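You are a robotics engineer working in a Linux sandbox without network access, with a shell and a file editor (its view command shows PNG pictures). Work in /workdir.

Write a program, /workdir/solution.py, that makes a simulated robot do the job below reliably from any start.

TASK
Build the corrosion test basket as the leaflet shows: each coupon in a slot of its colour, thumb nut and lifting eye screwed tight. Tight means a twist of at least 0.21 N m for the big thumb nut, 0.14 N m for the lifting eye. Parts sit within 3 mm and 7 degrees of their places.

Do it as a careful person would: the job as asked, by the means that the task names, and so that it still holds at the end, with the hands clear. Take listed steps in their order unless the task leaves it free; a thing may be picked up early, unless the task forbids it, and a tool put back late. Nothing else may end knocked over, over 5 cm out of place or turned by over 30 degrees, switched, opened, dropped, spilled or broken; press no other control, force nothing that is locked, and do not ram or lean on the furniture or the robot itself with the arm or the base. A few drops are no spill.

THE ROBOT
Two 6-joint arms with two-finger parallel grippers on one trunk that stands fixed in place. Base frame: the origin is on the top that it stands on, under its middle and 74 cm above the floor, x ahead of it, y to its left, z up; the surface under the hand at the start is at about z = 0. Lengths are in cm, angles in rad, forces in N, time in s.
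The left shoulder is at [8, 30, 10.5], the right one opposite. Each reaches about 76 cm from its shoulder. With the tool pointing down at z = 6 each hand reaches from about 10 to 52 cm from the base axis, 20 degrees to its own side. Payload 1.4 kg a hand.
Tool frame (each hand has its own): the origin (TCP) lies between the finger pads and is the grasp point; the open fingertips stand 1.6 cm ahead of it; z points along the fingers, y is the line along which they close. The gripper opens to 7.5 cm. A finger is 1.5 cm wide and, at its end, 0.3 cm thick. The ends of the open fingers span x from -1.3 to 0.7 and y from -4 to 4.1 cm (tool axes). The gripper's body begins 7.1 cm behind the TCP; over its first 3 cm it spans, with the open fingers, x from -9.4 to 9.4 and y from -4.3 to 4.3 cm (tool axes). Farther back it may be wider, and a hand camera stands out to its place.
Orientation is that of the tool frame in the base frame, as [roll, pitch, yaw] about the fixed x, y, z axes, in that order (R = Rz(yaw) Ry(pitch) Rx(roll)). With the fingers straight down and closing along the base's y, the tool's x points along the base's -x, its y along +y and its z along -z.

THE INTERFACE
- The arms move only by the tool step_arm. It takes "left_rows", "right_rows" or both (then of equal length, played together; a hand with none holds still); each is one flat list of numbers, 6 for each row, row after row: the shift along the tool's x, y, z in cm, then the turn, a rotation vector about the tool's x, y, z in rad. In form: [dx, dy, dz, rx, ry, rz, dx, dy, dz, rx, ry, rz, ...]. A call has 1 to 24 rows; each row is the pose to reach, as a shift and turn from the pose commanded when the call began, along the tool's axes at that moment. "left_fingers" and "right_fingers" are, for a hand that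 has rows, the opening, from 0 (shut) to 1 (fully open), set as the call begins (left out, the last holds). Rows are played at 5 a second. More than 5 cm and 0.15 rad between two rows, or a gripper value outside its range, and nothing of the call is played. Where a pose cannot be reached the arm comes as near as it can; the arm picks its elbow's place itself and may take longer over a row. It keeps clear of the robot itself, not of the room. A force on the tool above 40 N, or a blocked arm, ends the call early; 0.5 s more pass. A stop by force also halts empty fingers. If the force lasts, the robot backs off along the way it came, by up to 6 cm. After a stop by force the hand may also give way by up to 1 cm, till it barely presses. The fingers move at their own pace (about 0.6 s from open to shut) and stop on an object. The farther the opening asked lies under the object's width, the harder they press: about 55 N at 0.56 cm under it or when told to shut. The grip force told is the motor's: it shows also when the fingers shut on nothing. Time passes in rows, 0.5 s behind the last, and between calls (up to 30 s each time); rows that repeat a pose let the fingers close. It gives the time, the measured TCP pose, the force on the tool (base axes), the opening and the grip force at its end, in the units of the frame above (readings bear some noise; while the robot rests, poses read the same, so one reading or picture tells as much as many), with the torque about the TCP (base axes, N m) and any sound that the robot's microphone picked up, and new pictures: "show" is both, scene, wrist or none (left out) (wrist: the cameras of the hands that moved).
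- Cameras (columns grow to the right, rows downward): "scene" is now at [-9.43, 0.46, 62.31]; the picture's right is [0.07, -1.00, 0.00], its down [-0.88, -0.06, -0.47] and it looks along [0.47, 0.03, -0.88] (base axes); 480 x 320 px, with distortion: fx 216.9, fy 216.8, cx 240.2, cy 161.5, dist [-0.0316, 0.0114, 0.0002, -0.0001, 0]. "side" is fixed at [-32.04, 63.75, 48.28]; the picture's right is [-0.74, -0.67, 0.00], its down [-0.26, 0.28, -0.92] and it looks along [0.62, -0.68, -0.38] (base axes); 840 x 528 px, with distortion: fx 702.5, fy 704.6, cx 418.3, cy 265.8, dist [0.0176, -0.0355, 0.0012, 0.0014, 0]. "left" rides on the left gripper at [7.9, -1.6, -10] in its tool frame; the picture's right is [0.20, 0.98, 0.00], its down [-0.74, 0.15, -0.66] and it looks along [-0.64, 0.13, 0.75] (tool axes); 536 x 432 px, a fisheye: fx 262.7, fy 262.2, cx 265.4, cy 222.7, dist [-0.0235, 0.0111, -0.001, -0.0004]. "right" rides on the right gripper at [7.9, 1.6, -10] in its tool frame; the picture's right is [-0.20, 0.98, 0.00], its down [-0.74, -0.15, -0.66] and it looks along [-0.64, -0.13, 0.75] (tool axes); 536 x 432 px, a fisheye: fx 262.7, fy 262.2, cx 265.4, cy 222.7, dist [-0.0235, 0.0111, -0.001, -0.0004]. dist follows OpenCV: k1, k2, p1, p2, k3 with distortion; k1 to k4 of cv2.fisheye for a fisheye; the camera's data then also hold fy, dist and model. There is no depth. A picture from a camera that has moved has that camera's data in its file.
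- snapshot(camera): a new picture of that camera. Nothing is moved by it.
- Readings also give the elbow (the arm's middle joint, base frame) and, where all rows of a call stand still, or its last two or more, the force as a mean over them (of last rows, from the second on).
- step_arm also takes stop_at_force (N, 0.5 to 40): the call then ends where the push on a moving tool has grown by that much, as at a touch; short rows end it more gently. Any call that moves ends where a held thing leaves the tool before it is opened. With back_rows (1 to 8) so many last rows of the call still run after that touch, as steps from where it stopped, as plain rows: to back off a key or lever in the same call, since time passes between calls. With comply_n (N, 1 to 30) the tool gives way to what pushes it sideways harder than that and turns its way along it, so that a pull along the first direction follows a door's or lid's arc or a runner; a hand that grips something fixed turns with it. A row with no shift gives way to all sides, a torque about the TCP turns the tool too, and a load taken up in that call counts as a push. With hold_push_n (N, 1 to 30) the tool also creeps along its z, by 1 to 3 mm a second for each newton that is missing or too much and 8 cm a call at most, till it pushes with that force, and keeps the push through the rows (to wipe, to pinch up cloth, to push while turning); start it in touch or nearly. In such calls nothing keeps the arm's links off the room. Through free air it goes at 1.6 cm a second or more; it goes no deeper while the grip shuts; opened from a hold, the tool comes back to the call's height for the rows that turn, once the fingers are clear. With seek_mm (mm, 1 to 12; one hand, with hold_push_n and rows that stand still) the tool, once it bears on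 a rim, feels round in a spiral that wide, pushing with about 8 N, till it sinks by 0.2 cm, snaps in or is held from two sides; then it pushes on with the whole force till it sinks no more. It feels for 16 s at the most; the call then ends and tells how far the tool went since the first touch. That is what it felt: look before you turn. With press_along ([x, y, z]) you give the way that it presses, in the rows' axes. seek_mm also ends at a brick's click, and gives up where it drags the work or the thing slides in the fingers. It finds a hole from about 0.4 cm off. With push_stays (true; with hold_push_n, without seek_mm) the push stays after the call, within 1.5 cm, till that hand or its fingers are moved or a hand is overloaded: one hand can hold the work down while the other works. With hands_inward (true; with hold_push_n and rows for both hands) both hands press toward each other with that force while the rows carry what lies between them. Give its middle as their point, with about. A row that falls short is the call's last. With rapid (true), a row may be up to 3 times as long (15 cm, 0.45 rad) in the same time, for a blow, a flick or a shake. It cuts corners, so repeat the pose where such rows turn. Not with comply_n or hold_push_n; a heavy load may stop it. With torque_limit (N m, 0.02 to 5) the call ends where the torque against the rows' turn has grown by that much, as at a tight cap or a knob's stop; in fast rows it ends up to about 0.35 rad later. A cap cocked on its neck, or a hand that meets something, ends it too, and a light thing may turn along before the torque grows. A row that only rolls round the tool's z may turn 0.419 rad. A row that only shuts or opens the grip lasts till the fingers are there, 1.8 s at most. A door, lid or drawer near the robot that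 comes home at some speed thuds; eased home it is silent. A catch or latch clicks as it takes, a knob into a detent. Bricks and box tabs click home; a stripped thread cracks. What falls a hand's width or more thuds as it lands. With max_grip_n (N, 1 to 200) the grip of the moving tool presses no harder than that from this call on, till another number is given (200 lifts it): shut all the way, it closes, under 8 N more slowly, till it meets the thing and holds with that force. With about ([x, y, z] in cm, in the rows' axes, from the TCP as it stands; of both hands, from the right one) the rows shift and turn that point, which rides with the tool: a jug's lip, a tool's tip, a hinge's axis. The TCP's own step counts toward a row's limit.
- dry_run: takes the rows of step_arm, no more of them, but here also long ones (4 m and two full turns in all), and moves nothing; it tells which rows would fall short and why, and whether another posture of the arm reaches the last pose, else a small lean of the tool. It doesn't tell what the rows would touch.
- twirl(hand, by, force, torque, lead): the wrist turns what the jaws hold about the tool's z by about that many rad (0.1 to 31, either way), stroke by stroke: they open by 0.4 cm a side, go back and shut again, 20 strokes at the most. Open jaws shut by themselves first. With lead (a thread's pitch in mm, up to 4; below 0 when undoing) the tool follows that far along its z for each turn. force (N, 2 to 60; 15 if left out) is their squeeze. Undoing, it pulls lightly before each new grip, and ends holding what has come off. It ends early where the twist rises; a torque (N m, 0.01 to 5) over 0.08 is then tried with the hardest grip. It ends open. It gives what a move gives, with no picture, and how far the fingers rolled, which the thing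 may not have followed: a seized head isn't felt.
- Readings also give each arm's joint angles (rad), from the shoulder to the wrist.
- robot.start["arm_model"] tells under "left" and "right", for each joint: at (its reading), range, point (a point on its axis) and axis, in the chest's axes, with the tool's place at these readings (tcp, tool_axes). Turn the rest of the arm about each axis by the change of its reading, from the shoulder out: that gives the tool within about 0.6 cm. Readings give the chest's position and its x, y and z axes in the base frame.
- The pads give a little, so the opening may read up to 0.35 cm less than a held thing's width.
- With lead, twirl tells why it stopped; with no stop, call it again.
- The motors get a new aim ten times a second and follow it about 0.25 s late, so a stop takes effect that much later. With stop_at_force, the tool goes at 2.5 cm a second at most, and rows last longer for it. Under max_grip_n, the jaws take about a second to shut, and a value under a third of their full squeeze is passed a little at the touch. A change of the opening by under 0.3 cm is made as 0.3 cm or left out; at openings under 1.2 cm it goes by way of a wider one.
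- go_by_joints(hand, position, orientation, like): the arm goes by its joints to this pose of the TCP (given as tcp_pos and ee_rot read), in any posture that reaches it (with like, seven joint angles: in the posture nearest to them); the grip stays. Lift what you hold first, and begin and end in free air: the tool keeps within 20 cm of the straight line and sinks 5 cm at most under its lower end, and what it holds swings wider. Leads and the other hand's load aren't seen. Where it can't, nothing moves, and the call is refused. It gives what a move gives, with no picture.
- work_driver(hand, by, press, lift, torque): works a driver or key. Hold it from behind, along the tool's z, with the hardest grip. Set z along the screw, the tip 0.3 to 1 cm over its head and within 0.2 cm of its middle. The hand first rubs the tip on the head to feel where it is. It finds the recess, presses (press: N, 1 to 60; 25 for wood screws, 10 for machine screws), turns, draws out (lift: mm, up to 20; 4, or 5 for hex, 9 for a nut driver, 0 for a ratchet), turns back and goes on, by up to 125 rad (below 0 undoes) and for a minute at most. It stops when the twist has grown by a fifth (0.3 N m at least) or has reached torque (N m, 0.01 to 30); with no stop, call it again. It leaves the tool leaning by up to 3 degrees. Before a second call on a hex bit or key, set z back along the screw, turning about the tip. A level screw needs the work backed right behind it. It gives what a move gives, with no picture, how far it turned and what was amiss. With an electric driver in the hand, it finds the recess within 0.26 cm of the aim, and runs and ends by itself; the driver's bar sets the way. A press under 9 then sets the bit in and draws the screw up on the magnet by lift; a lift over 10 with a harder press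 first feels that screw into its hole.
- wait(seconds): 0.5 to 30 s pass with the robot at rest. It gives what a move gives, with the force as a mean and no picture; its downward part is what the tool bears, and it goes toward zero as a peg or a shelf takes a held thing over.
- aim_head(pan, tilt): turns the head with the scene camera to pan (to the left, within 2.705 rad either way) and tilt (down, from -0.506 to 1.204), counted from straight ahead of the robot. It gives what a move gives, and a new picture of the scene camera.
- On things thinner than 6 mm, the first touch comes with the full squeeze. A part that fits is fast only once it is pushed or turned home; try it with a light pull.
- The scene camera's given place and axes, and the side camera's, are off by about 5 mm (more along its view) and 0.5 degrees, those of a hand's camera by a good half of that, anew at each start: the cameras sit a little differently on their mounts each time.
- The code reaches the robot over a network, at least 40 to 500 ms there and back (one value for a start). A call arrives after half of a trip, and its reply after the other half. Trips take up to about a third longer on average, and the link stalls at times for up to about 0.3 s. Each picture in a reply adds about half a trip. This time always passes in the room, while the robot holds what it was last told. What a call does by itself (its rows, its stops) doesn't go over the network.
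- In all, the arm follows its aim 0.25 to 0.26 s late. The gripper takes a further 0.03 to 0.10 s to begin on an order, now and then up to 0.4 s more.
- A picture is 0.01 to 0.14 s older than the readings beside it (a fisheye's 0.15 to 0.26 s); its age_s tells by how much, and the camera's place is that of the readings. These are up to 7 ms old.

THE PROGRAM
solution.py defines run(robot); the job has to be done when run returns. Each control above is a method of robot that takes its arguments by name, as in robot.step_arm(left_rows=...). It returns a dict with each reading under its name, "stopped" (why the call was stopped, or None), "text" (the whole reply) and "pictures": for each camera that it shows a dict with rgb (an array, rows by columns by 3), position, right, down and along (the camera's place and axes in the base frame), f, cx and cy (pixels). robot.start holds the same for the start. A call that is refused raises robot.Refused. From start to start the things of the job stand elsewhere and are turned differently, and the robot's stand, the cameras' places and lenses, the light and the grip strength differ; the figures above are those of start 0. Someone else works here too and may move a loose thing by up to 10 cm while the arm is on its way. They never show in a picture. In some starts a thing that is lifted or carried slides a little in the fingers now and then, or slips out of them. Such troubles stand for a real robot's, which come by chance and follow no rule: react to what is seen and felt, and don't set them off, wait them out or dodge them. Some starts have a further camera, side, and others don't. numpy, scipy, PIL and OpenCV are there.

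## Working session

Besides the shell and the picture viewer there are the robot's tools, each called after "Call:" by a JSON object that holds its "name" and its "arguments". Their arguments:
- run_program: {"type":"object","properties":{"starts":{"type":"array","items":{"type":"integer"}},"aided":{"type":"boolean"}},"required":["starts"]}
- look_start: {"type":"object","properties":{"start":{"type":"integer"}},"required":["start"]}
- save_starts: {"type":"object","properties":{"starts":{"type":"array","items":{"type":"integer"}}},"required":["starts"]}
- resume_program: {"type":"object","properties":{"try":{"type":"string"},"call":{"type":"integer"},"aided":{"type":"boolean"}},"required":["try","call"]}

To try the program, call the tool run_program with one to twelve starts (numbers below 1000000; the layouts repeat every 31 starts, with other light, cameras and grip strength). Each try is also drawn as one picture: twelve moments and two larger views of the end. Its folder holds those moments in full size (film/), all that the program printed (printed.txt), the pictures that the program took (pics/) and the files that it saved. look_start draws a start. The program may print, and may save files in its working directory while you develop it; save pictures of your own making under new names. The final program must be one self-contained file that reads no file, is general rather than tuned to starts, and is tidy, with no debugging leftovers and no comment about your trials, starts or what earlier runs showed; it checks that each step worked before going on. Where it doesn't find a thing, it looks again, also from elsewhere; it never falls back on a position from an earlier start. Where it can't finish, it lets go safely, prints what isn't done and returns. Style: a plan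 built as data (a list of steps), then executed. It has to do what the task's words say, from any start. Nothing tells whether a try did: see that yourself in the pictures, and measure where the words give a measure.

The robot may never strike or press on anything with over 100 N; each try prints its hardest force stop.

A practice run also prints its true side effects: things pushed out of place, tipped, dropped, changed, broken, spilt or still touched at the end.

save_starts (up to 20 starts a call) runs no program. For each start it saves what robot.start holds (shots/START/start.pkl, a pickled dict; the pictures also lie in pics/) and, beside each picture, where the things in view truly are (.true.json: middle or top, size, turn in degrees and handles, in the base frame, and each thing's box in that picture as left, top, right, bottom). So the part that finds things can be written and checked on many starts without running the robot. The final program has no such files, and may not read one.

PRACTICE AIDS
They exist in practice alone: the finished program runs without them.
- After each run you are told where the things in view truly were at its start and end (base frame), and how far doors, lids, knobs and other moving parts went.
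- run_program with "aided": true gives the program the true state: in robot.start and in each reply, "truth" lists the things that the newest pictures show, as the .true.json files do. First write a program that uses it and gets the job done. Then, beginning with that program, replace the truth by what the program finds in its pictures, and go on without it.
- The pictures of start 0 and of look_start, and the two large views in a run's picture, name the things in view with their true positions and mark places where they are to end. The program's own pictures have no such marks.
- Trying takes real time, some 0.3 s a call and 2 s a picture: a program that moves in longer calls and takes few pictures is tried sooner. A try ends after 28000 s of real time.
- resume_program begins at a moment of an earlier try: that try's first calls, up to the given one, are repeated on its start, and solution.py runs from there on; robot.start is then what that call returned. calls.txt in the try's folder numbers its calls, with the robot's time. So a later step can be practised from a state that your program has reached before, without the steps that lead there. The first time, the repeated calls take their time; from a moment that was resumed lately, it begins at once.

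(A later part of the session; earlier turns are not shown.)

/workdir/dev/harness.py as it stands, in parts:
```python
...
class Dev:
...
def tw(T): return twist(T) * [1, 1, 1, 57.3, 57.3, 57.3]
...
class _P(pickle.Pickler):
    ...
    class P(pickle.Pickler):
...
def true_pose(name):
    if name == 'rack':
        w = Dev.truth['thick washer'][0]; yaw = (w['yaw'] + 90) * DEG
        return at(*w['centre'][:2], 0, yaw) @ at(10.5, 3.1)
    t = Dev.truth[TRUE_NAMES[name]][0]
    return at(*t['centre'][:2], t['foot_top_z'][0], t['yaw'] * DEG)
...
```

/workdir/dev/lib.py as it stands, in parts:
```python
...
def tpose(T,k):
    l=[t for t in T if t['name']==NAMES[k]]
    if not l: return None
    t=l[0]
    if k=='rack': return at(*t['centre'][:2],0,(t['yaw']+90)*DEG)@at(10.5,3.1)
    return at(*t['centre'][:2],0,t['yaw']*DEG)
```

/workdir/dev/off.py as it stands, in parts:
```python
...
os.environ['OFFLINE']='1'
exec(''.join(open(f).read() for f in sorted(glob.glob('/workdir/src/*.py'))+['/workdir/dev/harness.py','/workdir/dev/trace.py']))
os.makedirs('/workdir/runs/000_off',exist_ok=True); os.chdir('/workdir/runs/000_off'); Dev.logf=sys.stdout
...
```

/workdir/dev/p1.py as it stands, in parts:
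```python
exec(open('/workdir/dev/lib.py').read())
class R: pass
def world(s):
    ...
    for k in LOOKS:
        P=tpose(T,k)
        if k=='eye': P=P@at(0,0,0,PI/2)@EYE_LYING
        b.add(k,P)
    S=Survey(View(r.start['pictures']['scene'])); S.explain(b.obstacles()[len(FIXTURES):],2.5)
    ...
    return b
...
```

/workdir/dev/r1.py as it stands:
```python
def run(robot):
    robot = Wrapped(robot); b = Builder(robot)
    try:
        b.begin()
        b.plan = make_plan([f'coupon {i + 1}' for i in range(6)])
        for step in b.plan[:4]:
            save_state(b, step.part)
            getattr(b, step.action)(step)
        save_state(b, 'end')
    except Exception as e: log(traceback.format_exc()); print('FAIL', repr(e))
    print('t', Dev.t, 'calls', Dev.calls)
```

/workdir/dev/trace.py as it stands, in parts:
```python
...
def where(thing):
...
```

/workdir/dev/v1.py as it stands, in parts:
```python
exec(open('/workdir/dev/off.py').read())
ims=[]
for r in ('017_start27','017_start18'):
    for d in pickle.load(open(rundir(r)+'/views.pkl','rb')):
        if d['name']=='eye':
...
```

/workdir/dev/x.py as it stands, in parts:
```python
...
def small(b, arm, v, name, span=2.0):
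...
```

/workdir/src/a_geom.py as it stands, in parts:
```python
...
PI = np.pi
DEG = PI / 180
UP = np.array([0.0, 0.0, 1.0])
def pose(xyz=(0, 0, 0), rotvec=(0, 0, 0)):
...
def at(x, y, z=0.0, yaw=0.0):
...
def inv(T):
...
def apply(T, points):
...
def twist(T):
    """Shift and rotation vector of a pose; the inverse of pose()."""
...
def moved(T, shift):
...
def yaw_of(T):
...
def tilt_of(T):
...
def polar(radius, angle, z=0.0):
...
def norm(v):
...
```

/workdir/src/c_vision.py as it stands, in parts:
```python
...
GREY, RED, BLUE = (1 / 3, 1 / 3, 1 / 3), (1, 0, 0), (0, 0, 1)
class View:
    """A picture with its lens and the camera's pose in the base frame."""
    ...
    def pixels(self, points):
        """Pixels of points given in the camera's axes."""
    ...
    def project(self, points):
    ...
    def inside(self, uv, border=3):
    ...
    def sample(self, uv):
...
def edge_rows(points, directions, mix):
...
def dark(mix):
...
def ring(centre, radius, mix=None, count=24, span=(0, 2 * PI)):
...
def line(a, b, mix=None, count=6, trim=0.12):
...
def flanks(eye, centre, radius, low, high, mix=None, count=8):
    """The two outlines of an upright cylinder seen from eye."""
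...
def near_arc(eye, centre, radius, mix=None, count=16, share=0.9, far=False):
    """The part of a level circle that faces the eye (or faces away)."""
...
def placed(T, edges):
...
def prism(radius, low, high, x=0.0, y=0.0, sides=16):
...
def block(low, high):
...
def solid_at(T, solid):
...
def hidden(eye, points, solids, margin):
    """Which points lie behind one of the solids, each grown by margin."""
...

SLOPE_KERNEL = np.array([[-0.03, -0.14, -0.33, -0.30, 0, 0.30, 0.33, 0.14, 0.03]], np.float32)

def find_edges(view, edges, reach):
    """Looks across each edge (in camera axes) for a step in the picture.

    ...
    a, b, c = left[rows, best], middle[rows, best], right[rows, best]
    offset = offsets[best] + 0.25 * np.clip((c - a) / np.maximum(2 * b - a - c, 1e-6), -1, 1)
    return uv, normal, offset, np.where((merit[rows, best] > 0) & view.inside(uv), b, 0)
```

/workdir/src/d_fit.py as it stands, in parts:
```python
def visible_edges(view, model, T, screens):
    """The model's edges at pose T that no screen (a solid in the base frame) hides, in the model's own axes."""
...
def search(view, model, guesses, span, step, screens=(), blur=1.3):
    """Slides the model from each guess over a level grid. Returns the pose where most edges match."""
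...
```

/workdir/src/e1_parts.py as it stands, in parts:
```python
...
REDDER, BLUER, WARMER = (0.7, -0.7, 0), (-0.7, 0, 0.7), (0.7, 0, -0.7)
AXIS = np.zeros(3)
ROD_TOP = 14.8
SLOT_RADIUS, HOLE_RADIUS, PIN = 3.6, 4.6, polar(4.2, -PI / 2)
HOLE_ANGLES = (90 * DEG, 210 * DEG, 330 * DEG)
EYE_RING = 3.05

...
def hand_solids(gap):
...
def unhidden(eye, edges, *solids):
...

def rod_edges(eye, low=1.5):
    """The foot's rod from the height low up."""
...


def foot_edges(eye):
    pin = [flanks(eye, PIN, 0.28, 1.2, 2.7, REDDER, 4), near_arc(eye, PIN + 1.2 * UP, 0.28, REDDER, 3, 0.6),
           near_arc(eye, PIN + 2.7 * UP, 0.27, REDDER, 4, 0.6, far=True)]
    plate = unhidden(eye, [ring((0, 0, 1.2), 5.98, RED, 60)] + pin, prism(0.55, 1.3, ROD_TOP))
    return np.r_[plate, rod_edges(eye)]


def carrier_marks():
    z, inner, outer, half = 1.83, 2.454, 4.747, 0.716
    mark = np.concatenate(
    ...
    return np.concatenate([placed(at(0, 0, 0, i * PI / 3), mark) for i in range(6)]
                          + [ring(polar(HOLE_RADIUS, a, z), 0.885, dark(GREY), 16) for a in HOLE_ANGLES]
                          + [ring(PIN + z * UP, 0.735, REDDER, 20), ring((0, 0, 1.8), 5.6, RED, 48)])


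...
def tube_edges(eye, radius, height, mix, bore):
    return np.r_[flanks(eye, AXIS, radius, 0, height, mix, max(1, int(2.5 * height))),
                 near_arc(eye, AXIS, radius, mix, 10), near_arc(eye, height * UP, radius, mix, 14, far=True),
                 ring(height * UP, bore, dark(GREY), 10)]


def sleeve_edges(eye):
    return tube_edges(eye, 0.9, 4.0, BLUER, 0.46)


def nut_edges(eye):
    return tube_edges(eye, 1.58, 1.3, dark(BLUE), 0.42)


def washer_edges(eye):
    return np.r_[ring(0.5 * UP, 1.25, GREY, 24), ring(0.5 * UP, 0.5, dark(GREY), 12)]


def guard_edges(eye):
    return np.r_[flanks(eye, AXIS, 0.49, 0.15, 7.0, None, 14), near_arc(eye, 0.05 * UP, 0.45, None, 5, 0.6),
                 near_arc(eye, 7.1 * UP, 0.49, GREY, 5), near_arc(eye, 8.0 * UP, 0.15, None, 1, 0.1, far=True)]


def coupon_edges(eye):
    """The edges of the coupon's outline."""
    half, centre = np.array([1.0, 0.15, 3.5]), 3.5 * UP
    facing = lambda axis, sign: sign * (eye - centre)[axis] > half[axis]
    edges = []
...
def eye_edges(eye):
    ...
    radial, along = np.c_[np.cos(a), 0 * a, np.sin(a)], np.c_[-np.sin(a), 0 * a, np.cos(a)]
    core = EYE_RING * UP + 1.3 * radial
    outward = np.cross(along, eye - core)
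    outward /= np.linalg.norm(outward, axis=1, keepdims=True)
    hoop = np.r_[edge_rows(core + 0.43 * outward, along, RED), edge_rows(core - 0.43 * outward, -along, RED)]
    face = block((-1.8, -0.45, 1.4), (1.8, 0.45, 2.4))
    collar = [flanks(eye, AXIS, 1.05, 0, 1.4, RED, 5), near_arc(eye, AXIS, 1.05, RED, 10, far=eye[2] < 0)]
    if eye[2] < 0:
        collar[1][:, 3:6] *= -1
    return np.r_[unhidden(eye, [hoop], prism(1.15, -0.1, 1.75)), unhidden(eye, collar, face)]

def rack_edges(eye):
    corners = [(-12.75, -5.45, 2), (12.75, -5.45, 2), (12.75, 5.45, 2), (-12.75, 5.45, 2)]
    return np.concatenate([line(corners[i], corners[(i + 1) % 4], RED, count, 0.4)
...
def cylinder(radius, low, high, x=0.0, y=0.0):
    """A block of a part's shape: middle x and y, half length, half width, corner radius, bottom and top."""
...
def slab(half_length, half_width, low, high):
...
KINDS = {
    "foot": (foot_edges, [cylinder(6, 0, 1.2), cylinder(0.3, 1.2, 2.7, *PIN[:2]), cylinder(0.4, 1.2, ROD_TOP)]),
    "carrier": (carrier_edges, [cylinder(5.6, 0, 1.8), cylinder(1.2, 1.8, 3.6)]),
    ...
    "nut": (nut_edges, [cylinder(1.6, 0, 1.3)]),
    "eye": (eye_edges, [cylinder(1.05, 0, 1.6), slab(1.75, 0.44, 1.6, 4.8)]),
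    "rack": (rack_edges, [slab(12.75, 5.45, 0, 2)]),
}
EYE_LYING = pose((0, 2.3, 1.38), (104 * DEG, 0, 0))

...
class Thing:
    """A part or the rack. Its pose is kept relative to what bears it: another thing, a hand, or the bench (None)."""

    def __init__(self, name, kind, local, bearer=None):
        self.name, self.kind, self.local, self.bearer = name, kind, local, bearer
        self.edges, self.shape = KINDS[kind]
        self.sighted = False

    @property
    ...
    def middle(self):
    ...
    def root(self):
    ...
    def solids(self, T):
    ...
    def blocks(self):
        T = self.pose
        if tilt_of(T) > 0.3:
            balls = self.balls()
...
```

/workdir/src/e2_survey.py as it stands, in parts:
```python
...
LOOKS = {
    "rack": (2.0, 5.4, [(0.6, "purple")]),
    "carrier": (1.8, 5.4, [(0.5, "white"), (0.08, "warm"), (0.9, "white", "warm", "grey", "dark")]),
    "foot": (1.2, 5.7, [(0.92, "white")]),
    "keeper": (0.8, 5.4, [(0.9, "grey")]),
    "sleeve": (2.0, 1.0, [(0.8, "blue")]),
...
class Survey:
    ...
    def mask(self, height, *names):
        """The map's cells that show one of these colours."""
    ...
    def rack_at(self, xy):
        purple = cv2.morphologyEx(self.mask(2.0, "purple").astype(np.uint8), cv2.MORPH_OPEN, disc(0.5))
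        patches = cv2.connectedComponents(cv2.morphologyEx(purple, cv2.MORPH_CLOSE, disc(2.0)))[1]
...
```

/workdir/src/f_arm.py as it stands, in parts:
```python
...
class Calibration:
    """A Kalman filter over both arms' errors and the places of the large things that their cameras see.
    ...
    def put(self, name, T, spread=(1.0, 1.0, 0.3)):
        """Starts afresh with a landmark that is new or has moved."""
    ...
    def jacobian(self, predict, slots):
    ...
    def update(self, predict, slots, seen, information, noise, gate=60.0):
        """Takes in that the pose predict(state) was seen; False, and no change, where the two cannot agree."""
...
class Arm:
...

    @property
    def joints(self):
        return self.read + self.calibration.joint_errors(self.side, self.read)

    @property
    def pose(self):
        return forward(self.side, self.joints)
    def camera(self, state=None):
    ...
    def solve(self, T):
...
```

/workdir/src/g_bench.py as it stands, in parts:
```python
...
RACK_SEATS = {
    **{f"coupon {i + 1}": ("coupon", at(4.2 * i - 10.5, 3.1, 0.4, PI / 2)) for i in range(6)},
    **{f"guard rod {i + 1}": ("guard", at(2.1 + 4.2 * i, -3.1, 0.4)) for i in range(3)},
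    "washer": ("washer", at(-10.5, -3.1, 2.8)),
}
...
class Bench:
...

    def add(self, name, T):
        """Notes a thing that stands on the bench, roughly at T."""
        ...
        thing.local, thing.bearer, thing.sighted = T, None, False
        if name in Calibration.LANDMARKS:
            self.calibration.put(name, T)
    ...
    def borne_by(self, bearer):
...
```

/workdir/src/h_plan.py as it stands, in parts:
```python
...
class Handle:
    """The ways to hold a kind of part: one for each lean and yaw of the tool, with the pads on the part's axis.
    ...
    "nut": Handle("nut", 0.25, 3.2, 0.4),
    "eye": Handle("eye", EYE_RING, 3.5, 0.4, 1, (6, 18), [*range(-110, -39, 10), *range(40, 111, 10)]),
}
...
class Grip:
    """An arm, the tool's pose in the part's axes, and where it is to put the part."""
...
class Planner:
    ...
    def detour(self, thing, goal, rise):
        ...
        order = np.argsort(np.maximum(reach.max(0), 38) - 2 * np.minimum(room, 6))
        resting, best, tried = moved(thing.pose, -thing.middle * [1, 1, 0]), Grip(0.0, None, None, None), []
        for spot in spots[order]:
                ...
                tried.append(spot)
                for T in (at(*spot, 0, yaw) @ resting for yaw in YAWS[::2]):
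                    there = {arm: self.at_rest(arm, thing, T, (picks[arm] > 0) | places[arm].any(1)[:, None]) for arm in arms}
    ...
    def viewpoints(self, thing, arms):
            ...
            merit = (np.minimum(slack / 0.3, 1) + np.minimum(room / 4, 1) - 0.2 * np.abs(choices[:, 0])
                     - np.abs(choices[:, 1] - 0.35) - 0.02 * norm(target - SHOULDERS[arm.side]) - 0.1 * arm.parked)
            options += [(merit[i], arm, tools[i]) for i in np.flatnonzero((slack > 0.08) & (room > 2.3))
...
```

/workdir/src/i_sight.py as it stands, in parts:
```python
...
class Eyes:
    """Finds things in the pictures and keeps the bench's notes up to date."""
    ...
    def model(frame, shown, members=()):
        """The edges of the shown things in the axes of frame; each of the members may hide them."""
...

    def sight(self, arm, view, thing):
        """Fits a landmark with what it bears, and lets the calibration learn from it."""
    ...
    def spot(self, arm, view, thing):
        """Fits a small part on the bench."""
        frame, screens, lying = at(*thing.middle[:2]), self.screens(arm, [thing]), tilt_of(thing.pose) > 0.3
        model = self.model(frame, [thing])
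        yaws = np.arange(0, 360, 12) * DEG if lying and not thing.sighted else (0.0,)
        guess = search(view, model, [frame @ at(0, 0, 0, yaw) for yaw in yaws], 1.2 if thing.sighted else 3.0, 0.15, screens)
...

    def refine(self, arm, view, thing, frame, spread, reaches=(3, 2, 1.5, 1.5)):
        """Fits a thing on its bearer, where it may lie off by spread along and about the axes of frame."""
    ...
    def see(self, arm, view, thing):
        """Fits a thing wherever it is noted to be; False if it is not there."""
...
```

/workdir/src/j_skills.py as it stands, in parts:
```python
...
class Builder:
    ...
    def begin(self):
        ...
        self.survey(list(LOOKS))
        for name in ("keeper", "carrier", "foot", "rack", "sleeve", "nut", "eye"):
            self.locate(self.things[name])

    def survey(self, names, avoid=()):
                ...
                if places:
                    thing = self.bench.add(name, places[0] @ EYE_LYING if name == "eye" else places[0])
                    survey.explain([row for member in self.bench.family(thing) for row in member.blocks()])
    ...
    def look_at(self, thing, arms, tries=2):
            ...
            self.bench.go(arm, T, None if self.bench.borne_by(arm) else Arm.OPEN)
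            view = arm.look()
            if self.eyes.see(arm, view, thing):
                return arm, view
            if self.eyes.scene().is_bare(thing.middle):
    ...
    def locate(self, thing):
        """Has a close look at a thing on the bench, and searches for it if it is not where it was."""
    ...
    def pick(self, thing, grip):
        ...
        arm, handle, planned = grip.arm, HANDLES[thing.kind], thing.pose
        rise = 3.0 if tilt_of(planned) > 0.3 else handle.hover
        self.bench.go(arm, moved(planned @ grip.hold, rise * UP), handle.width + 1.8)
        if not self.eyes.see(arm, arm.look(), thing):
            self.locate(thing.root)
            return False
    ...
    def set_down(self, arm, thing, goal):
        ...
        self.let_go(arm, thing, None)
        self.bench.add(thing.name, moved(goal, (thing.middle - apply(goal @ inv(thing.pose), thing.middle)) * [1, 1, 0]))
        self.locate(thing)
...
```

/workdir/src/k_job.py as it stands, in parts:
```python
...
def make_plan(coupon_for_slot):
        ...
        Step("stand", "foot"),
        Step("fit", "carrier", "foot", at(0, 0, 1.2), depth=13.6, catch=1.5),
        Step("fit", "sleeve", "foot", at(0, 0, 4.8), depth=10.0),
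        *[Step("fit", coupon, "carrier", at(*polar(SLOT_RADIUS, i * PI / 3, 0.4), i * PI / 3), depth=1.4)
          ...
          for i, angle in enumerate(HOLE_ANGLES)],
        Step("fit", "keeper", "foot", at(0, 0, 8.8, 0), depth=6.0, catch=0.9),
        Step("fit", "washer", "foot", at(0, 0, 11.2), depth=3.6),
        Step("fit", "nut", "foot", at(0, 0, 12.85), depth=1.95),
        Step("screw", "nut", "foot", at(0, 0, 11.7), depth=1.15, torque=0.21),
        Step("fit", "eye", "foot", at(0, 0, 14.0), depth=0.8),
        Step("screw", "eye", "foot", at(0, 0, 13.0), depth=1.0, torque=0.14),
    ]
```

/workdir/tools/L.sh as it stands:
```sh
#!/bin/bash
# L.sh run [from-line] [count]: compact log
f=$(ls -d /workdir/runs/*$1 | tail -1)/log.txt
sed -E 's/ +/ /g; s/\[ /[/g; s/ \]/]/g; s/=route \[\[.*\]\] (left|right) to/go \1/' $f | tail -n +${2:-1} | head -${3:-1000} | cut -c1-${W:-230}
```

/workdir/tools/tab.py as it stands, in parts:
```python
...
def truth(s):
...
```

View /workdir/scratch/a.png

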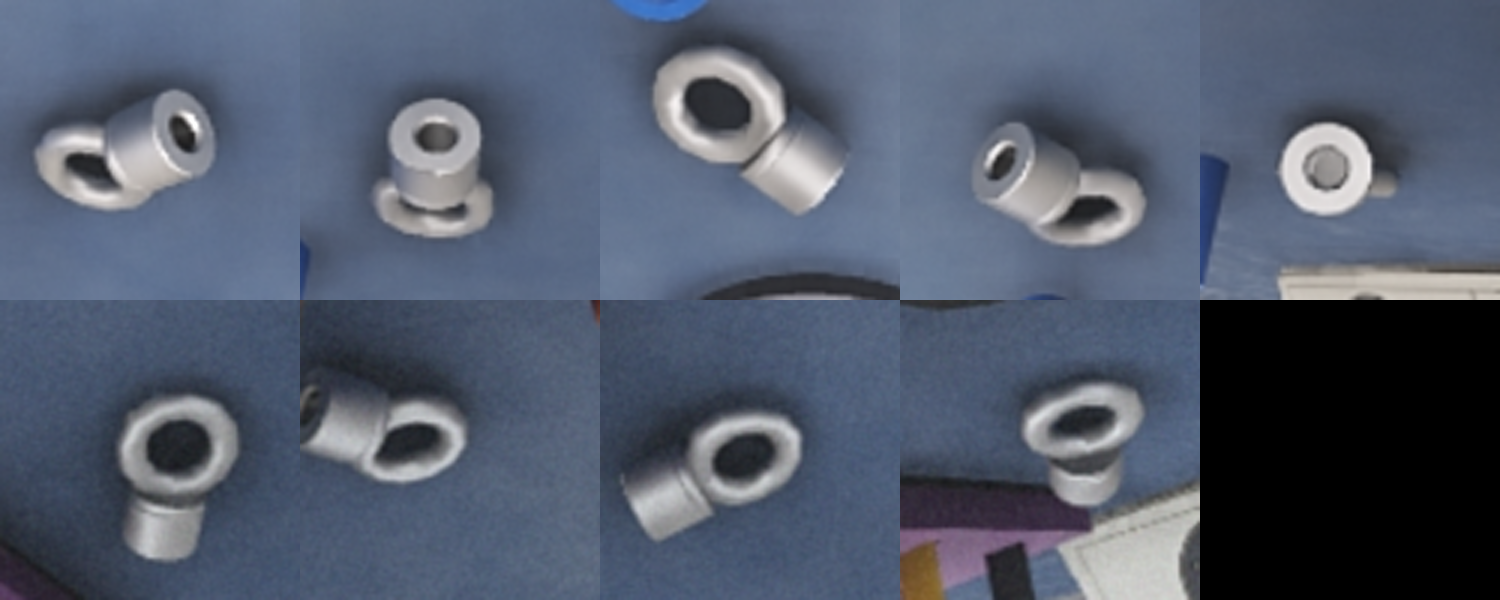

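```bash
cd /workdir && cat > dev/ba2.py <<'EOF'
exec(open('/workdir/dev/off.py').read())
import scipy.sparse as sp, scipy.sparse.linalg as spl
fit=_fit
P0=dict(bias=0.,f_r=5.98,f_z=1.2,rod_r=.4,rod_r2=.4,rod_top=14.8,rod_cap=.36,pin_r=.28,pin_top=2.7,pin_at=4.2,
 c_in=2.454,c_out=4.747,c_half=.716,c_z=1.83,c_hole=.885,c_holeat=4.6,c_red=.735,c_r=5.6,c_rz=1.8,c_bore=.45,c_top=3.6,
 k_r=5.6,k_z=.8,k_hole=.4,k_at=4.6,k_bore=.45,k_top=2.4,k_hub=1.19,s_r=.9,s_h=4.,s_bore=.46,s_lo=0.,n_r=1.58,n_h=1.3,n_bore=.42,n_lo=0.,
 w_r=1.25,w_bore=.5,w_z=3.3,g_r=.49,g_sh=7.1,g_tip=8.0,q_w=1.,q_t=.15,q_top=7.,r_l=12.75,r_w=5.45,r_z=2.,r_dx=0.,r_dy=0.,
 e_z=3.3,e_core=1.15,e_bar=.36,e_r=1.03,e_bore=.45,e_h=1.38,e_tilt=104*DEG)
names=list(P0)
def models(p):
    g=type('g',(),p)
    def foot(eye):
        pin=polar(g.pin_at,-PI/2)
        return np.r_[ring((0,0,g.f_z),g.f_r,RED,60),flanks(eye,pin,g.pin_r,1.2,2.7,REDDER,4),near_arc(eye,pin+1.2*UP,g.pin_r,REDDER,3,.6),near_arc(eye,pin+g.pin_top*UP,g.pin_r,REDDER,4,.6,far=True),
            flanks(eye,AXIS,g.rod_r,1.5,10.5,None,14),flanks(eye,AXIS,g.rod_r2,12,14.5,None,6),near_arc(eye,(0,0,g.rod_top),.36,None,4,.55,far=True)]
    z,inner,outer,half=g.c_z,g.c_in,g.c_out,g.c_half
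    mark=np.concatenate([line((inner,-half,z),(outer,-half,z),dark(BLUE)),line((outer,half,z),(inner,half,z),dark(BLUE))]+[line((x,a,z),(x,b,z),dark(BLUE),1) for x,a,b in ((outer,-half,-.3),(outer,.3,half),(inner,half,.3),(inner,-.3,-half))])
    marks=np.concatenate([placed(at(0,0,0,i*PI/3),mark) for i in range(6)]+[ring(polar(g.c_holeat,a,z),g.c_hole,dark(GREY),16) for a in HOLE_ANGLES]+[ring(PIN+z*UP,g.c_red,REDDER,20),ring((0,0,g.c_rz),g.c_r,RED,48),ring((0,0,g.c_top),g.c_bore,dark(GREY),12)])
    def keeper(eye): return np.concatenate([ring((0,0,g.k_z),g.k_r,RED,48)]+[ring(polar(g.k_at,a,g.k_z),g.k_hole,dark(GREY),12) for a in HOLE_ANGLES]+[ring((0,0,g.k_top),g.k_bore,dark(GREY),12),near_arc(eye,(0,0,g.k_top),g.k_hub,GREY,6)])
    def tube(r,h,lo,mix,bore,n): return lambda eye: np.r_[flanks(eye,AXIS,r,0,h,mix,n),near_arc(eye,lo*UP,r,mix,10),near_arc(eye,h*UP,r,mix,14,far=True),near_arc(eye,h*UP,r,GREY,10),ring(h*UP,bore,dark(GREY),10)]
    def guard(eye): return np.r_[flanks(eye,AXIS,g.g_r,1.8,7.0,None,14),near_arc(eye,g.g_sh*UP,g.g_r,GREY,5),near_arc(eye,g.g_tip*UP,.15,None,1,.1,far=True)]
    def coupon(eye):
        e=coupon_edges(eye); e[:,:3]*=[g.q_w,g.q_t/.15,g.q_top/7]; return e
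    def rack(eye):
        e=rack_edges(eye); e[:,:3]=e[:,:3]*[g.r_l/12.75,g.r_w/5.45,g.r_z/2]+[g.r_dx,g.r_dy,0]; return e
    def washer(eye): return np.r_[ring((g.w_z-2.8)*UP,g.w_r,GREY,24),ring((g.w_z-2.8)*UP,g.w_bore,dark(GREY),12)]
    def eyem(eye0):
        L=inv(EYE_LYING)@pose((0,2.3,g.e_h),(g.e_tilt,0,0)); eye=apply(inv(L),eye0)
        a=np.arange(28)*2*PI/28
        radial,along=np.c_[np.cos(a),0*a,np.sin(a)],np.c_[-np.sin(a),0*a,np.cos(a)]
        core=g.e_z*UP+g.e_core*radial; outward=np.cross(along,eye-core); outward/=np.linalg.norm(outward,axis=1,keepdims=True)
        hoop=np.r_[edge_rows(core+g.e_bar*outward,along,RED),edge_rows(core-g.e_bar*outward,-along,RED)]
        col=[flanks(eye,AXIS,g.e_r,0,1.6,RED,6),near_arc(eye,AXIS,g.e_r,RED,10,far=eye0[2]<0)]
        if eye0[2]<0: col[1][:,3:6]*=-1
        return placed(L,np.concatenate([hoop]+col))
    return dict(foot=foot,carrier=lambda eye:marks,keeper=keeper,sleeve=tube(g.s_r,g.s_h,g.s_lo,BLUER,g.s_bore,10),nut=tube(g.n_r,g.n_h,g.n_lo,dark(BLUE),g.n_bore,3),guard=guard,coupon=coupon,rack=rack,washer=washer,eye=eyem)
SELF=dict(foot=[prism(.55,1.3,14.8)],carrier=[prism(1.3,1.8,3.55)],keeper=[prism(1.3,.8,2.35)],eye=[prism(1.15,-.1,2.0)])
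views=[]; worlds=[]
class B: pass
for r in sorted(glob.glob('/workdir/runs/017_*')):
    ds=pickle.load(open(r+'/views.pkl','rb')); Dev.truth={}
    for d in ds:
        for k,l in d['truth'].items():
            if len(l)>=len(Dev.truth.get(k,[])): Dev.truth[k]=l
    th={}
    for n in LOOKS:
        T=true_pose(n); T[2,3]=0
        if n=='rack':
            c=np.array([t['centre'][:2] for k in ('copper','brass','steel') for t in Dev.truth[k+' coupon']]); dirn=np.linalg.svd(c-c.mean(0))[2][0]; dirn*=np.sign(dirn[0])
            T=at(*c.mean(0),0,np.arctan2(dirn[1],dirn[0]))@at(0,-3.1)
        if n=='eye': T=T@at(0,0,0,EYE_YAW:=float(os.environ.get('EY',0))*DEG)@EYE_LYING
        th[n]=Thing(n,n,T)
    th.update({p:Thing(p,k,s,th['rack']) for p,(k,s) in RACK_SEATS.items()})
    M=models(P0)
    for t in th.values(): t.edges=M[t.kind]
    worlds.append(th)
    for d in ds:
        v=View.__new__(View); v.__setstate__(d['view'])
        ref=min(('foot','rack') if d['side']=='right' else ('foot','carrier','keeper'),key=lambda n:norm(th[n].middle-th[d['name']].middle))
        shift=(th[ref].pose-d['est'][ref])[:3,3]*[1,1,0]; v.pose=moved(v.pose,shift); tl=moved(d['tool'],shift)
        hand=[solid_at(tl,s) for s in hand_solids(7.5)]
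        shown=[t for t in th.values() if norm(t.middle-v.pose[:3,3])<36 and t.kind!='eye']
        F=at(*th[d['name']].middle[:2]); m=Eyes.model(F,shown,list(th.values()))
        G=search(v,m,[F@at(0,0,z,y) for z in (-.5,0,.5) for y in (-.02,0,.02)],1.5,.15,hand)
        f=fit(v,m,G,[1,1,.5,.03,.03,.03],hand,(8,6,5,4,3,2,1.5,1.5))
        if f.share>.55 and f.count>120:
            C=F@inv(f.pose); v.pose=C@v.pose; views.append((v,th,[solid_at(C,s) for s in hand],d['name']))
        else: print('skip',r[-2:],d['name'],round(f.share,2),f.count)
print(len(views),'views')
for th in worlds:  # eye yaw by search
    best=None; t=th['eye']; F=at(*t.middle[:2]); vs=[x for x in views if x[1] is th and x[3]=='eye']
    if vs:
        G=search(vs[0][0],Eyes.model(F,[t]),[F@at(0,0,0,y*DEG) for y in range(0,360,5)],.6,.1,vs[0][2]); print('eye',tw(inv(F)@G)); t.local=G@inv(F)@t.pose
roots=[(th,n) for th in worlds for n in LOOKS]; prior={ (id(th),n):th[n].pose.copy() for th,n in roots}
p=dict(P0); NP=len(names); N=NP+3*len(roots)+6*len(views)
for it,reach in enumerate((3,3,2,2,1.5,1.5,1.5)):
    M=models(p); Ms=[models({**p,n:p[n]+1e-4}) for n in names]; H=np.zeros((N,N)); g=np.zeros(N); stats={}
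    for vi,(v,th,hand,_) in enumerate(views):
        cam=v.pose[:3,3]; C=inv(v.pose)
        for t in th.values():
            if norm(t.middle-cam)>36: continue
            T=t.pose; eye=apply(inv(T),cam); e=M[t.kind](eye); pts=apply(T,e[:,:3])
            ok=v.inside(v.project(pts),6)&~hidden(cam,pts+.15*UP,hand+[s for o in th.values() if o is not t for s in o.solids(o.pose)],.1)
            own=hidden(eye,e[:,:3],SELF.get(t.kind,[]),0)
            if t.kind=='foot': own[71:]=False
            if t.kind=='eye': own[56:]=hidden(eye,e[56:,:3],[block((-1.6,-.45,1.7),(1.6,.45,2.4))],0)
            ok&=~own
            if ok.sum()<3: continue
            uv,nrm,off,h=find_edges(v,placed(C@T,e[ok]),reach)
            sg=np.sign((v.sample(uv+(off[:,None]-1.5)*nrm)-v.sample(uv+(off[:,None]+1.5)*nrm)).sum(1))
            res=off-p['bias']*sg
            w=np.where(h>5,h/(h+15),0)/.3**2/(1+(res/(reach/3))**2)**2
            dj=lambda q:((v.pixels(q)-uv)*nrm).sum(1)/1e-4
            cols=[0]; J=[sg]
            for i,n in enumerate(names):
                if n[0]=={'coupon':'q'}.get(t.kind,t.kind[0]) and n[:3]!='rod' or (t.kind=='foot' and n[:3] in('rod','pin')):
                    e2=Ms[i][t.kind](eye)
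                    if e2.shape==e.shape: cols.append(i); J.append(dj(apply(C@T,e2[ok,:3])))
            ri=[i for i,(a,n) in enumerate(roots) if a is th and n==t.root.name][0]; F=at(*t.root.middle[:2]); X=pts[ok]
            for k,D in enumerate((at(1e-4,0),at(0,1e-4),at(0,0,0,1e-4))): cols.append(NP+3*ri+k); J.append(dj(apply(C@F@D@inv(F),X)))
            for k,D in enumerate(np.eye(6)*1e-4): cols.append(NP+3*len(roots)+6*vi+k); J.append(dj(apply(pose(D[:3],D[3:])@C,X)))
            J=np.array(J).T; H[np.ix_(cols,cols)]+=J.T@(w[:,None]*J); g[cols]+=J.T@(w*res)
            stats.setdefault(t.kind,[]).append(np.c_[res,h])
    for i,n in enumerate(names):
        s=.003 if n in('c_z',) else .02 if n=='e_tilt' else .3; H[i,i]+=1/s**2; g[i]+=(P0[n]-p[n])/s**2
    for ri,(th,n) in enumerate(roots):
        F=at(*th[n].middle[:2]); d=twist(inv(F)@prior[id(th),n]@inv(th[n].pose)@F)[[0,1,5]]; s=np.array([.03,.03,.005 if n!='rack' else .002])*(30 if n=='eye' else 1)
        k=NP+3*ri+np.arange(3); H[k,k]+=1/s**2; g[k]+=d/s**2
    H+=np.eye(N)*1e-2; d=np.linalg.solve(H,g)
    for i,n in enumerate(names): p[n]+=d[i]
    for ri,(th,n) in enumerate(roots):
        F=at(*th[n].middle[:2]); x=d[NP+3*ri:][:3]; th[n].local=F@at(x[0],x[1],0,x[2])@inv(F)@th[n].local
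    for vi,(v,*_) in enumerate(views):
        x=d[NP+3*len(roots)+6*vi:][:6]; v.pose=inv(pose(x[:3],x[3:])@inv(v.pose))
sd=np.sqrt(np.diag(np.linalg.inv(H)))
print('  '.join(f'{n}={p[n]:.3f}({P0[n]:.2f})' for i,n in enumerate(names)))
for k,l in stats.items():
    a=np.concatenate(l); ok=(a[:,1]>5)&(abs(a[:,0])<.6); print(k,len(a),'share %.2f rms %.2f'%(ok.mean(),a[ok,0].std()),end=' | ')
for th in worlds: print('\neye mid',tw(inv(prior[id(th),'eye'])@th['eye'].pose),end='')
EOF
time python3 dev/ba2.py
```

```text
skip 18 keeper 0.85 99
skip 18 foot 0.85 114
skip 18 nut 0.5 262
skip 18 sleeve 0.54 177
skip 20 keeper 0.99 117
skip 20 keeper 1.0 102
skip 20 foot 0.82 105
skip 20 eye 0.54 229
skip 20 eye 0.54 236
skip 27 nut 0.54 98
skip 27 eye 0.43 119
skip t7 sleeve 0.47 199
skip t7 nut 0.55 222
76 views
eye [ 0.4 -0.2  0.   0.   0.   0. ]
eye [-0.1  0.1  0.   0.   0.   0. ]
eye [0.1 0.  0.  0.  0.  0. ]
eye [ 0.2 -0.3  0.   0.   0.   0. ]
bias=0.136(0.00)  f_r=5.983(5.98)  f_z=1.505(1.20)  rod_r=0.404(0.40)  rod_r2=0.388(0.40)  rod_top=14.838(14.80)  rod_cap=0.360(0.36)  pin_r=0.269(0.28)  pin_top=2.985(2.70)  pin_at=4.231(4.20)  c_in=2.446(2.45)  c_out=4.766(4.75)  c_half=0.732(0.72)  c_z=1.830(1.83)  c_hole=0.894(0.89)  c_holeat=4.603(4.60)  c_red=0.758(0.73)  c_r=5.606(5.60)  c_rz=1.817(1.80)  c_bore=0.446(0.45)  c_top=3.599(3.60)  k_r=5.598(5.60)  k_z=0.787(0.80)  k_hole=0.400(0.40)  k_at=4.613(4.60)  k_bore=0.452(0.45)  k_top=2.377(2.40)  k_hub=1.176(1.19)  s_r=0.888(0.90)  s_h=3.950(4.00)  s_bore=0.471(0.46)  s_lo=0.072(0.00)  n_r=1.566(1.58)  n_h=1.280(1.30)  n_bore=0.426(0.42)  n_lo=0.031(0.00)  w_r=1.241(1.25)  w_bore=0.504(0.50)  w_z=3.295(3.30)  g_r=0.499(0.49)  g_sh=7.036(7.10)  g_tip=8.049(8.00)  q_w=0.985(1.00)  q_t=0.142(0.15)  q_top=6.995(7.00)  r_l=12.788(12.75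)  r_w=5.496(5.45)  r_z=1.814(2.00)  r_dx=-0.001(0.00)  r_dy=0.100(0.00)  e_z=3.025(3.30)  e_core=1.206(1.15)  e_bar=0.314(0.36)  e_r=1.017(1.03)  e_bore=0.450(0.45)  e_h=1.405(1.38)  e_tilt=1.783(1.82)
carrier 3252 share 0.96 rms 0.18 | keeper 2196 share 0.99 rms 0.19 | foot 4851 share 0.83 rms 0.25 | nut 2283 share 0.91 rms 0.23 | rack 2562 share 0.91 rms 0.17 | sleeve 2255 share 0.86 rms 0.25 | eye 2376 share 0.69 rms 0.28 | coupon 5204 share 0.88 rms 0.21 | washer 747 share 0.94 rms 0.21 | guard 1842 share 0.68 rms 0.29 | 
eye mid [ 0.11  0.1   0.39 -0.   -0.17  0.04]
eye mid [-0.02  0.04  0.18 -0.   -0.11  0.03]
eye mid [-0.1  -0.02 -0.1   0.    0.37 -0.09]
eye mid [ 0.13  0.08  0.33  0.   -0.25  0.06]
real	1m5.912s
user	1m2.702s
sys	0m1.496s
```

```bash
cd /workdir && cat > tools/ed.py <<'EOF'
def ed(name, *pairs):
    import glob
    p = glob.glob(f'/workdir/src/{name}*.py')[0] if '/' not in name else name; s = open(p).read()
    for a, b in zip(pairs[::2], pairs[1::2]):
        assert s.count(a) == 1, (name, s.count(a), a)
        s = s.replace(a, b)
    open(p, 'w').write(s)
def cut(name, a, b, new):
    import glob
    p = glob.glob(f'/workdir/src/{name}*.py')[0] if '/' not in name else name; s = open(p).read()
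    i = s.index(a); j = s.index(b, i + 1) if b else len(s)
    open(p, 'w').write(s[:i] + new + s[j:])
EOF
PYTHONPATH=tools python3 - <<'EOF'
from ed import *
ed('e1','EYE_RING = 3.05','EYE_RING = 3.03',
'def rod_edges(eye, low=1.5):','def rod_edges(eye, low=1.8):',
"""    pin = [flanks(eye, PIN, 0.28, 1.2, 2.7, REDDER, 4), near_arc(eye, PIN + 1.2 * UP, 0.28, REDDER, 3, 0.6),
           near_arc(eye, PIN + 2.7 * UP, 0.27, REDDER, 4, 0.6, far=True)]
    plate = unhidden(eye, [ring((0, 0, 1.2), 5.98, RED, 60)] + pin, prism(0.55, 1.3, ROD_TOP))""",
"""    pin = [flanks(eye, PIN, 0.28, 1.5, 3.0, REDDER, 4), near_arc(eye, PIN + 1.5 * UP, 0.28, REDDER, 3, 0.6),
           near_arc(eye, PIN + 3.0 * UP, 0.26, REDDER, 4, 0.6, far=True)]
    plate = unhidden(eye, [ring((0, 0, 1.5), 5.985, RED, 60)] + pin, prism(0.55, 1.6, ROD_TOP))""",
'1.83, 2.454, 4.747, 0.716','1.82, 2.446, 4.76, 0.73','0.885, dark','0.894, dark','0.735, REDDER','0.755, REDDER',
"""                 ring(height * UP, bore, dark(GREY), 10)]""","""                 near_arc(eye, height * UP, radius, GREY, 10), ring(height * UP, bore, dark(GREY), 10)]""",
'near_arc(eye, AXIS, radius, mix, 10), near_arc(eye, height','near_arc(eye, 0.04 * UP, radius, mix, 10), near_arc(eye, height',
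'0.9, 4.0, BLUER, 0.46','0.89, 3.98, BLUER, 0.47','1.58, 1.3, dark(BLUE), 0.42','1.57, 1.29, dark(BLUE), 0.425',
'0.5 * UP, 1.25, GREY','0.5 * UP, 1.24, GREY','flanks(eye, AXIS, 0.49, 0.15, 7.0','flanks(eye, AXIS, 0.5, 0.15, 7.0','7.1 * UP, 0.49, GREY','7.05 * UP, 0.5, GREY','8.0 * UP, 0.15','8.05 * UP, 0.15',
'np.array([1.0, 0.15, 3.5])','np.array([0.99, 0.145, 3.5])',
'EYE_RING * UP + 1.3 * radial','EYE_RING * UP + 1.2 * radial','core + 0.43 * outward','core + 0.32 * outward','core - 0.43 * outward','core - 0.32 * outward',
'block((-1.8, -0.45, 1.4), (1.8, 0.45, 2.4))','block((-1.5, -0.35, 1.6), (1.5, 0.35, 2.4))',
'[flanks(eye, AXIS, 1.05, 0, 1.4, RED, 5), near_arc(eye, AXIS, 1.05, RED, 10, far=eye[2] < 0)]','[flanks(eye, AXIS, 1.03, 0, 1.6, RED, 6), near_arc(eye, AXIS, 1.03, RED, 10, far=eye[2] < 0)]',
'prism(1.15, -0.1, 1.75)','prism(1.15, -0.1, 1.9)',
'[(-12.75, -5.45, 2), (12.75, -5.45, 2), (12.75, 5.45, 2), (-12.75, 5.45, 2)]','[(-12.8, -5.5, 1.8), (12.8, -5.5, 1.8), (12.8, 5.5, 1.8), (-12.8, 5.5, 1.8)]',
'cylinder(6, 0, 1.2), cylinder(0.3, 1.2, 2.7, *PIN[:2]), cylinder(0.4, 1.2, ROD_TOP)','cylinder(6, 0, 1.5), cylinder(0.3, 1.5, 3, *PIN[:2]), cylinder(0.4, 1.5, ROD_TOP)',
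'cylinder(1.05, 0, 1.6), slab(1.75, 0.44, 1.6, 4.8)','cylinder(1.05, 0, 1.8), slab(1.55, 0.35, 1.8, 4.6)','slab(12.75, 5.45, 0, 2)','slab(12.8, 5.5, 0, 1.8)',
'pose((0, 2.3, 1.38), (104 * DEG, 0, 0))','pose((0, 2.25, 1.41), (103 * DEG, 0, 0))')
ed('e2','"rack": (2.0,','"rack": (1.8,','"foot": (1.2,','"foot": (1.5,','self.mask(2.0, "purple")','self.mask(1.8, "purple")')
ed('g_b','4.2 * i - 10.5, 3.1, 0.4','4.2 * i - 10.5, 3.0, 0.4','4.2 * i, -3.1, 0.4','4.2 * i, -3.2, 0.4','at(-10.5, -3.1, 2.8)','at(-10.5, -3.2, 2.8)')
ed('h_p','Handle("eye", EYE_RING, 3.5,','Handle("eye", EYE_RING, 3.1,')
ed('c_v',"""    offset = offsets[best] + 0.25 * np.clip((c - a) / np.maximum(2 * b - a - c, 1e-6), -1, 1)
""","""    offset = offsets[best] + 0.25 * np.clip((c - a) / np.maximum(2 * b - a - c, 1e-6), -1, 1)
    offset -= GLOW * np.sign(slopes[rows, best + 1].sum(1))
""","SLOPE_KERNEL =","GLOW = 0.13  # pixels by which the bright side of an edge spreads\nSLOPE_KERNEL =")
ed('k_j','at(0, 0, 1.2), depth=13.6','at(0, 0, 1.5), depth=13.3','at(0, 0, 4.8), depth=10.0','at(0, 0, 5.1), depth=9.7','at(0, 0, 8.8, 0), depth=6.0','at(0, 0, 9.1), depth=5.7',
'at(0, 0, 11.2), depth=3.6','at(0, 0, 11.5), depth=3.3','at(0, 0, 11.7), depth=1.15','at(0, 0, 12.0), depth=0.85','at(0, 0, 14.0), depth=0.8','at(0, 0, 14.1), depth=0.7','at(0, 0, 13.0), depth=1.0','at(0, 0, 13.3), depth=0.8')
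cut('i_s','    def sight(self','    def refine','''    def spread(self, arm, T, slots=(), landmark=None):
        """How far something at T, or a landmark, may seem to lie off, by what the calibration does not know."""
        calibration = self.bench.calibration
        predict = lambda state: inv(arm.camera(state)) @ (calibration.landmark(landmark, state) if landmark else T)
        J = calibration.jacobian(predict, np.r_[calibration.slots[arm.side], slots].astype(int))
        return np.sqrt(np.diag(J @ calibration.covariance @ J.T + 4 * calibration.PLAY))

    def sight(self, arm, view, thing, in_passing=False):
        """Fits a landmark with what it bears, and lets the calibration learn from it."""
        calibration, name, family = self.bench.calibration, thing.name, self.bench.family(thing)
        shown = [member for member in family if name == "rack" or member.kind in Calibration.LANDMARKS]
        model, screens = self.model(thing.pose, shown, family), self.screens(arm, family)
        spread = self.spread(arm, None, calibration.slots[name], name)
        heights = (0.0,) if spread[2] < 0.3 else np.arange(-2, 3) * spread[2]
        guesses, span = [calibration.landmark(name) @ at(0, 0, z) for z in heights], max(2.5 * spread[:2].max(), 0.8)
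        if in_passing and len(visible_edges(view, model, guesses[0], screens)) < 60:
            return False
        loose, step = np.maximum(spread, [0.5, 0.5, 0, 0, 0, 0.05]), max(0.12, span / 18)
        reaches = (3, 2, 1.5, 1.5) if spread[3:].max() < 0.012 else (8, 6, 5, 4, 3, 2, 1.5, 1.5)
        if not thing.sighted and name == "rack":
            guesses = [guess @ at(0, 0, 0, yaw * DEG + half) for guess in guesses for yaw in (-4, 0, 4) for half in (0, PI)]
        elif not thing.sighted:
            def round_edges(eye):
                edges = model(eye)
                return edges[np.abs(np.linalg.norm(edges[:, :2], axis=1) - 3.5) > 2.05]
            rough = fit(view, round_edges, search(view, round_edges, guesses, span, step, screens), loose, screens, reaches)
            guesses, span = [rough.pose @ at(0, 0, 0, yaw) for yaw in np.arange(0, 360, 2.5) * DEG], 0.0
        found = fit(view, model, search(view, model, guesses, span, step, screens), loose, screens, reaches)
        if found.share < (0.75 if in_passing else 0.6) or found.count < 30 or (not thing.sighted and found.information[5, 5] < 1e4):
            return False
        seen = inv(view.pose) @ found.pose
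        learn = lambda: calibration.update(lambda state: inv(arm.camera(state)) @ calibration.landmark(name, state),
                                           np.r_[calibration.slots[arm.side], calibration.slots[name]],
                                           seen, found.information / (4 if in_passing else 1), calibration.PLAY)
        if not (thing.sighted and learn()):
            if in_passing:
                return False
            calibration.put(name, found.pose, (2.0, 2.0, 0.3))
            if not learn():
                return False
        for landmark in self.bench.borne_by(None):
            if landmark.name in Calibration.LANDMARKS:
                landmark.local = calibration.landmark(landmark.name)
        view.pose = arm.camera()
        if not in_passing:
            thing.local, thing.sighted = view.pose @ seen, True
        return True

    def look(self, arm, but):
        """A picture of the arm's camera; the calibration learns from the landmarks that it shows besides this thing."""
        view = arm.look()
        for thing in self.bench.borne_by(None):
            if thing.name in Calibration.LANDMARKS and thing.sighted and thing is not but.root \\
                    and norm(thing.middle - view.pose[:3, 3]) < 38:
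                self.sight(arm, view, thing, in_passing=True)
        return view

    def spot(self, arm, view, thing):
        """Fits a small part on the bench."""
        frame, screens, lying = at(*thing.middle[:2]), self.screens(arm, [thing]), tilt_of(thing.pose) > 0.3
        model, height = self.model(frame, [thing]), self.spread(arm, frame)[2]
        yaws = np.arange(0, 360, 12) * DEG if lying and not thing.sighted else (0.0,)
        guess = search(view, model, [frame @ at(0, 0, 0, yaw) for yaw in yaws], 2.0 if thing.sighted else 3.5, 0.15, screens)
        found = fit(view, model, guess, [1, 1, height, 0.005, 0.005, 0.2 if lying else 0.01], screens)
        if found.share < 0.55 or found.count < 15:
            return False
        level = moved(found.pose, -found.pose[2, 3] * UP)
        resting = moved(thing.pose, -thing.lift * UP)
        thing.local, thing.sighted = moved(at(*level[:2, 3], 0, yaw_of(level)) @ inv(frame) @ resting, found.pose[2, 3] * UP), True
        thing.lift = found.pose[2, 3]
        return True

''')
ed('i_s','''        level = moved(found.pose, -found.pose[2, 3] * UP)
        resting = moved(thing.pose, -thing.lift * UP)
        thing.local, thing.sighted = moved(at(*level[:2, 3], 0, yaw_of(level)) @ inv(frame) @ resting, found.pose[2, 3] * UP), True
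        thing.lift = found.pose[2, 3]
''','''        thing.local, thing.sighted = at(*found.pose[:3, 3], yaw_of(found.pose)) @ thing.posture, True
''','''        frame, screens, lying = at(*thing.middle[:2]), self.screens(arm, [thing]), tilt_of(thing.pose) > 0.3
        model, height = self.model(frame, [thing]), self.spread(arm, frame)[2]
''','''        frame, screens, lying = thing.pose @ inv(thing.posture), self.screens(arm, [thing]), thing.lying
        model, frame = self.model(frame, [thing]), at(*frame[:2, 3], 0, yaw_of(frame))
        height = self.spread(arm, frame)[2]
''')
ed('e1','        self.sighted = False\n','        self.sighted, self.posture = False, np.eye(4)\n','''    @property
    def root(self):''','''    @property
    def lying(self):
        return tilt_of(self.pose) > 0.3

    @property
    def root(self):''','        T = self.pose\n        if tilt_of(T) > 0.3:','        T = self.pose\n        if self.lying:',
'or the bench (None)."""','or the bench (None).\n\n    posture is the way it rests on the bench: its pose above the place that it takes there."""')
cut('g_b','    def add(self','        if name in Cal','''    def add(self, name, T, posture=None):
        """Notes a thing that rests on the bench, roughly at the place T."""
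        thing = self.things.setdefault(name, Thing(name, name, T))
        thing.posture = thing.posture if posture is None else posture
        thing.local, thing.bearer, thing.sighted = T @ thing.posture, None, False
''')
ed('j_s','places[0] @ EYE_LYING if name == "eye" else places[0])','places[0], EYE_LYING if name == "eye" else None)',
'self.bench.add(thing.name, moved(goal, (thing.middle - apply(goal @ inv(thing.pose), thing.middle)) * [1, 1, 0]))','self.bench.add(thing.name, goal @ inv(thing.posture))',
'            view = arm.look()\n            if self.eyes.see(arm, view, thing):\n                return arm','            view = self.eyes.look(arm, thing)\n            if self.eyes.see(arm, view, thing):\n                return arm',
'        if not self.eyes.see(arm, arm.look(), thing):\n            self.locate','        if not self.eyes.see(arm, self.eyes.look(arm, thing), thing):\n            self.locate',
'3.0 if tilt_of(planned) > 0.3 else','3.0 if thing.lying else',
'''        for name in ("keeper", "carrier", "foot", "rack", "sleeve", "nut", "eye"):
            self.locate(self.things[name])
''','''        small = sorted((self.things[name] for name in ("sleeve", "nut", "eye")), key=lambda thing: -thing.middle[1])
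        left = [thing for thing in small if thing.middle[1] > 0]
        for thing in [self.things[name] for name in ("keeper", "carrier", "foot")] + left + [self.things["rack"]] + small[len(left):]:
            self.locate(thing)
''')
ed('h_p',"        resting, best, tried = moved(thing.pose, -thing.middle * [1, 1, 0]), Grip(0.0, None, None, None), []","        best, tried = Grip(0.0, None, None, None), []","at(*spot, 0, yaw) @ resting for","at(*spot, 0, yaw) @ thing.posture for","- 0.1 * arm.parked","- 0.25 * arm.parked")
ed('/workdir/dev/p1.py',"        if k=='eye': P=P@at(0,0,0,PI/2)@EYE_LYING\n        b.add(k,P)","        b.add(k,P,EYE_LYING if k=='eye' else None)")
ed('/workdir/dev/lib.py','at(10.5,3.1)','at(10.5,3.2)'); ed('/workdir/dev/harness.py','at(10.5, 3.1)','at(10.5, 3.2)')
EOF
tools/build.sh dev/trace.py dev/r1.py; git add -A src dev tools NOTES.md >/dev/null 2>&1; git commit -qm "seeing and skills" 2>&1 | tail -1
```

```text
bash: line 244: git: command not found
```

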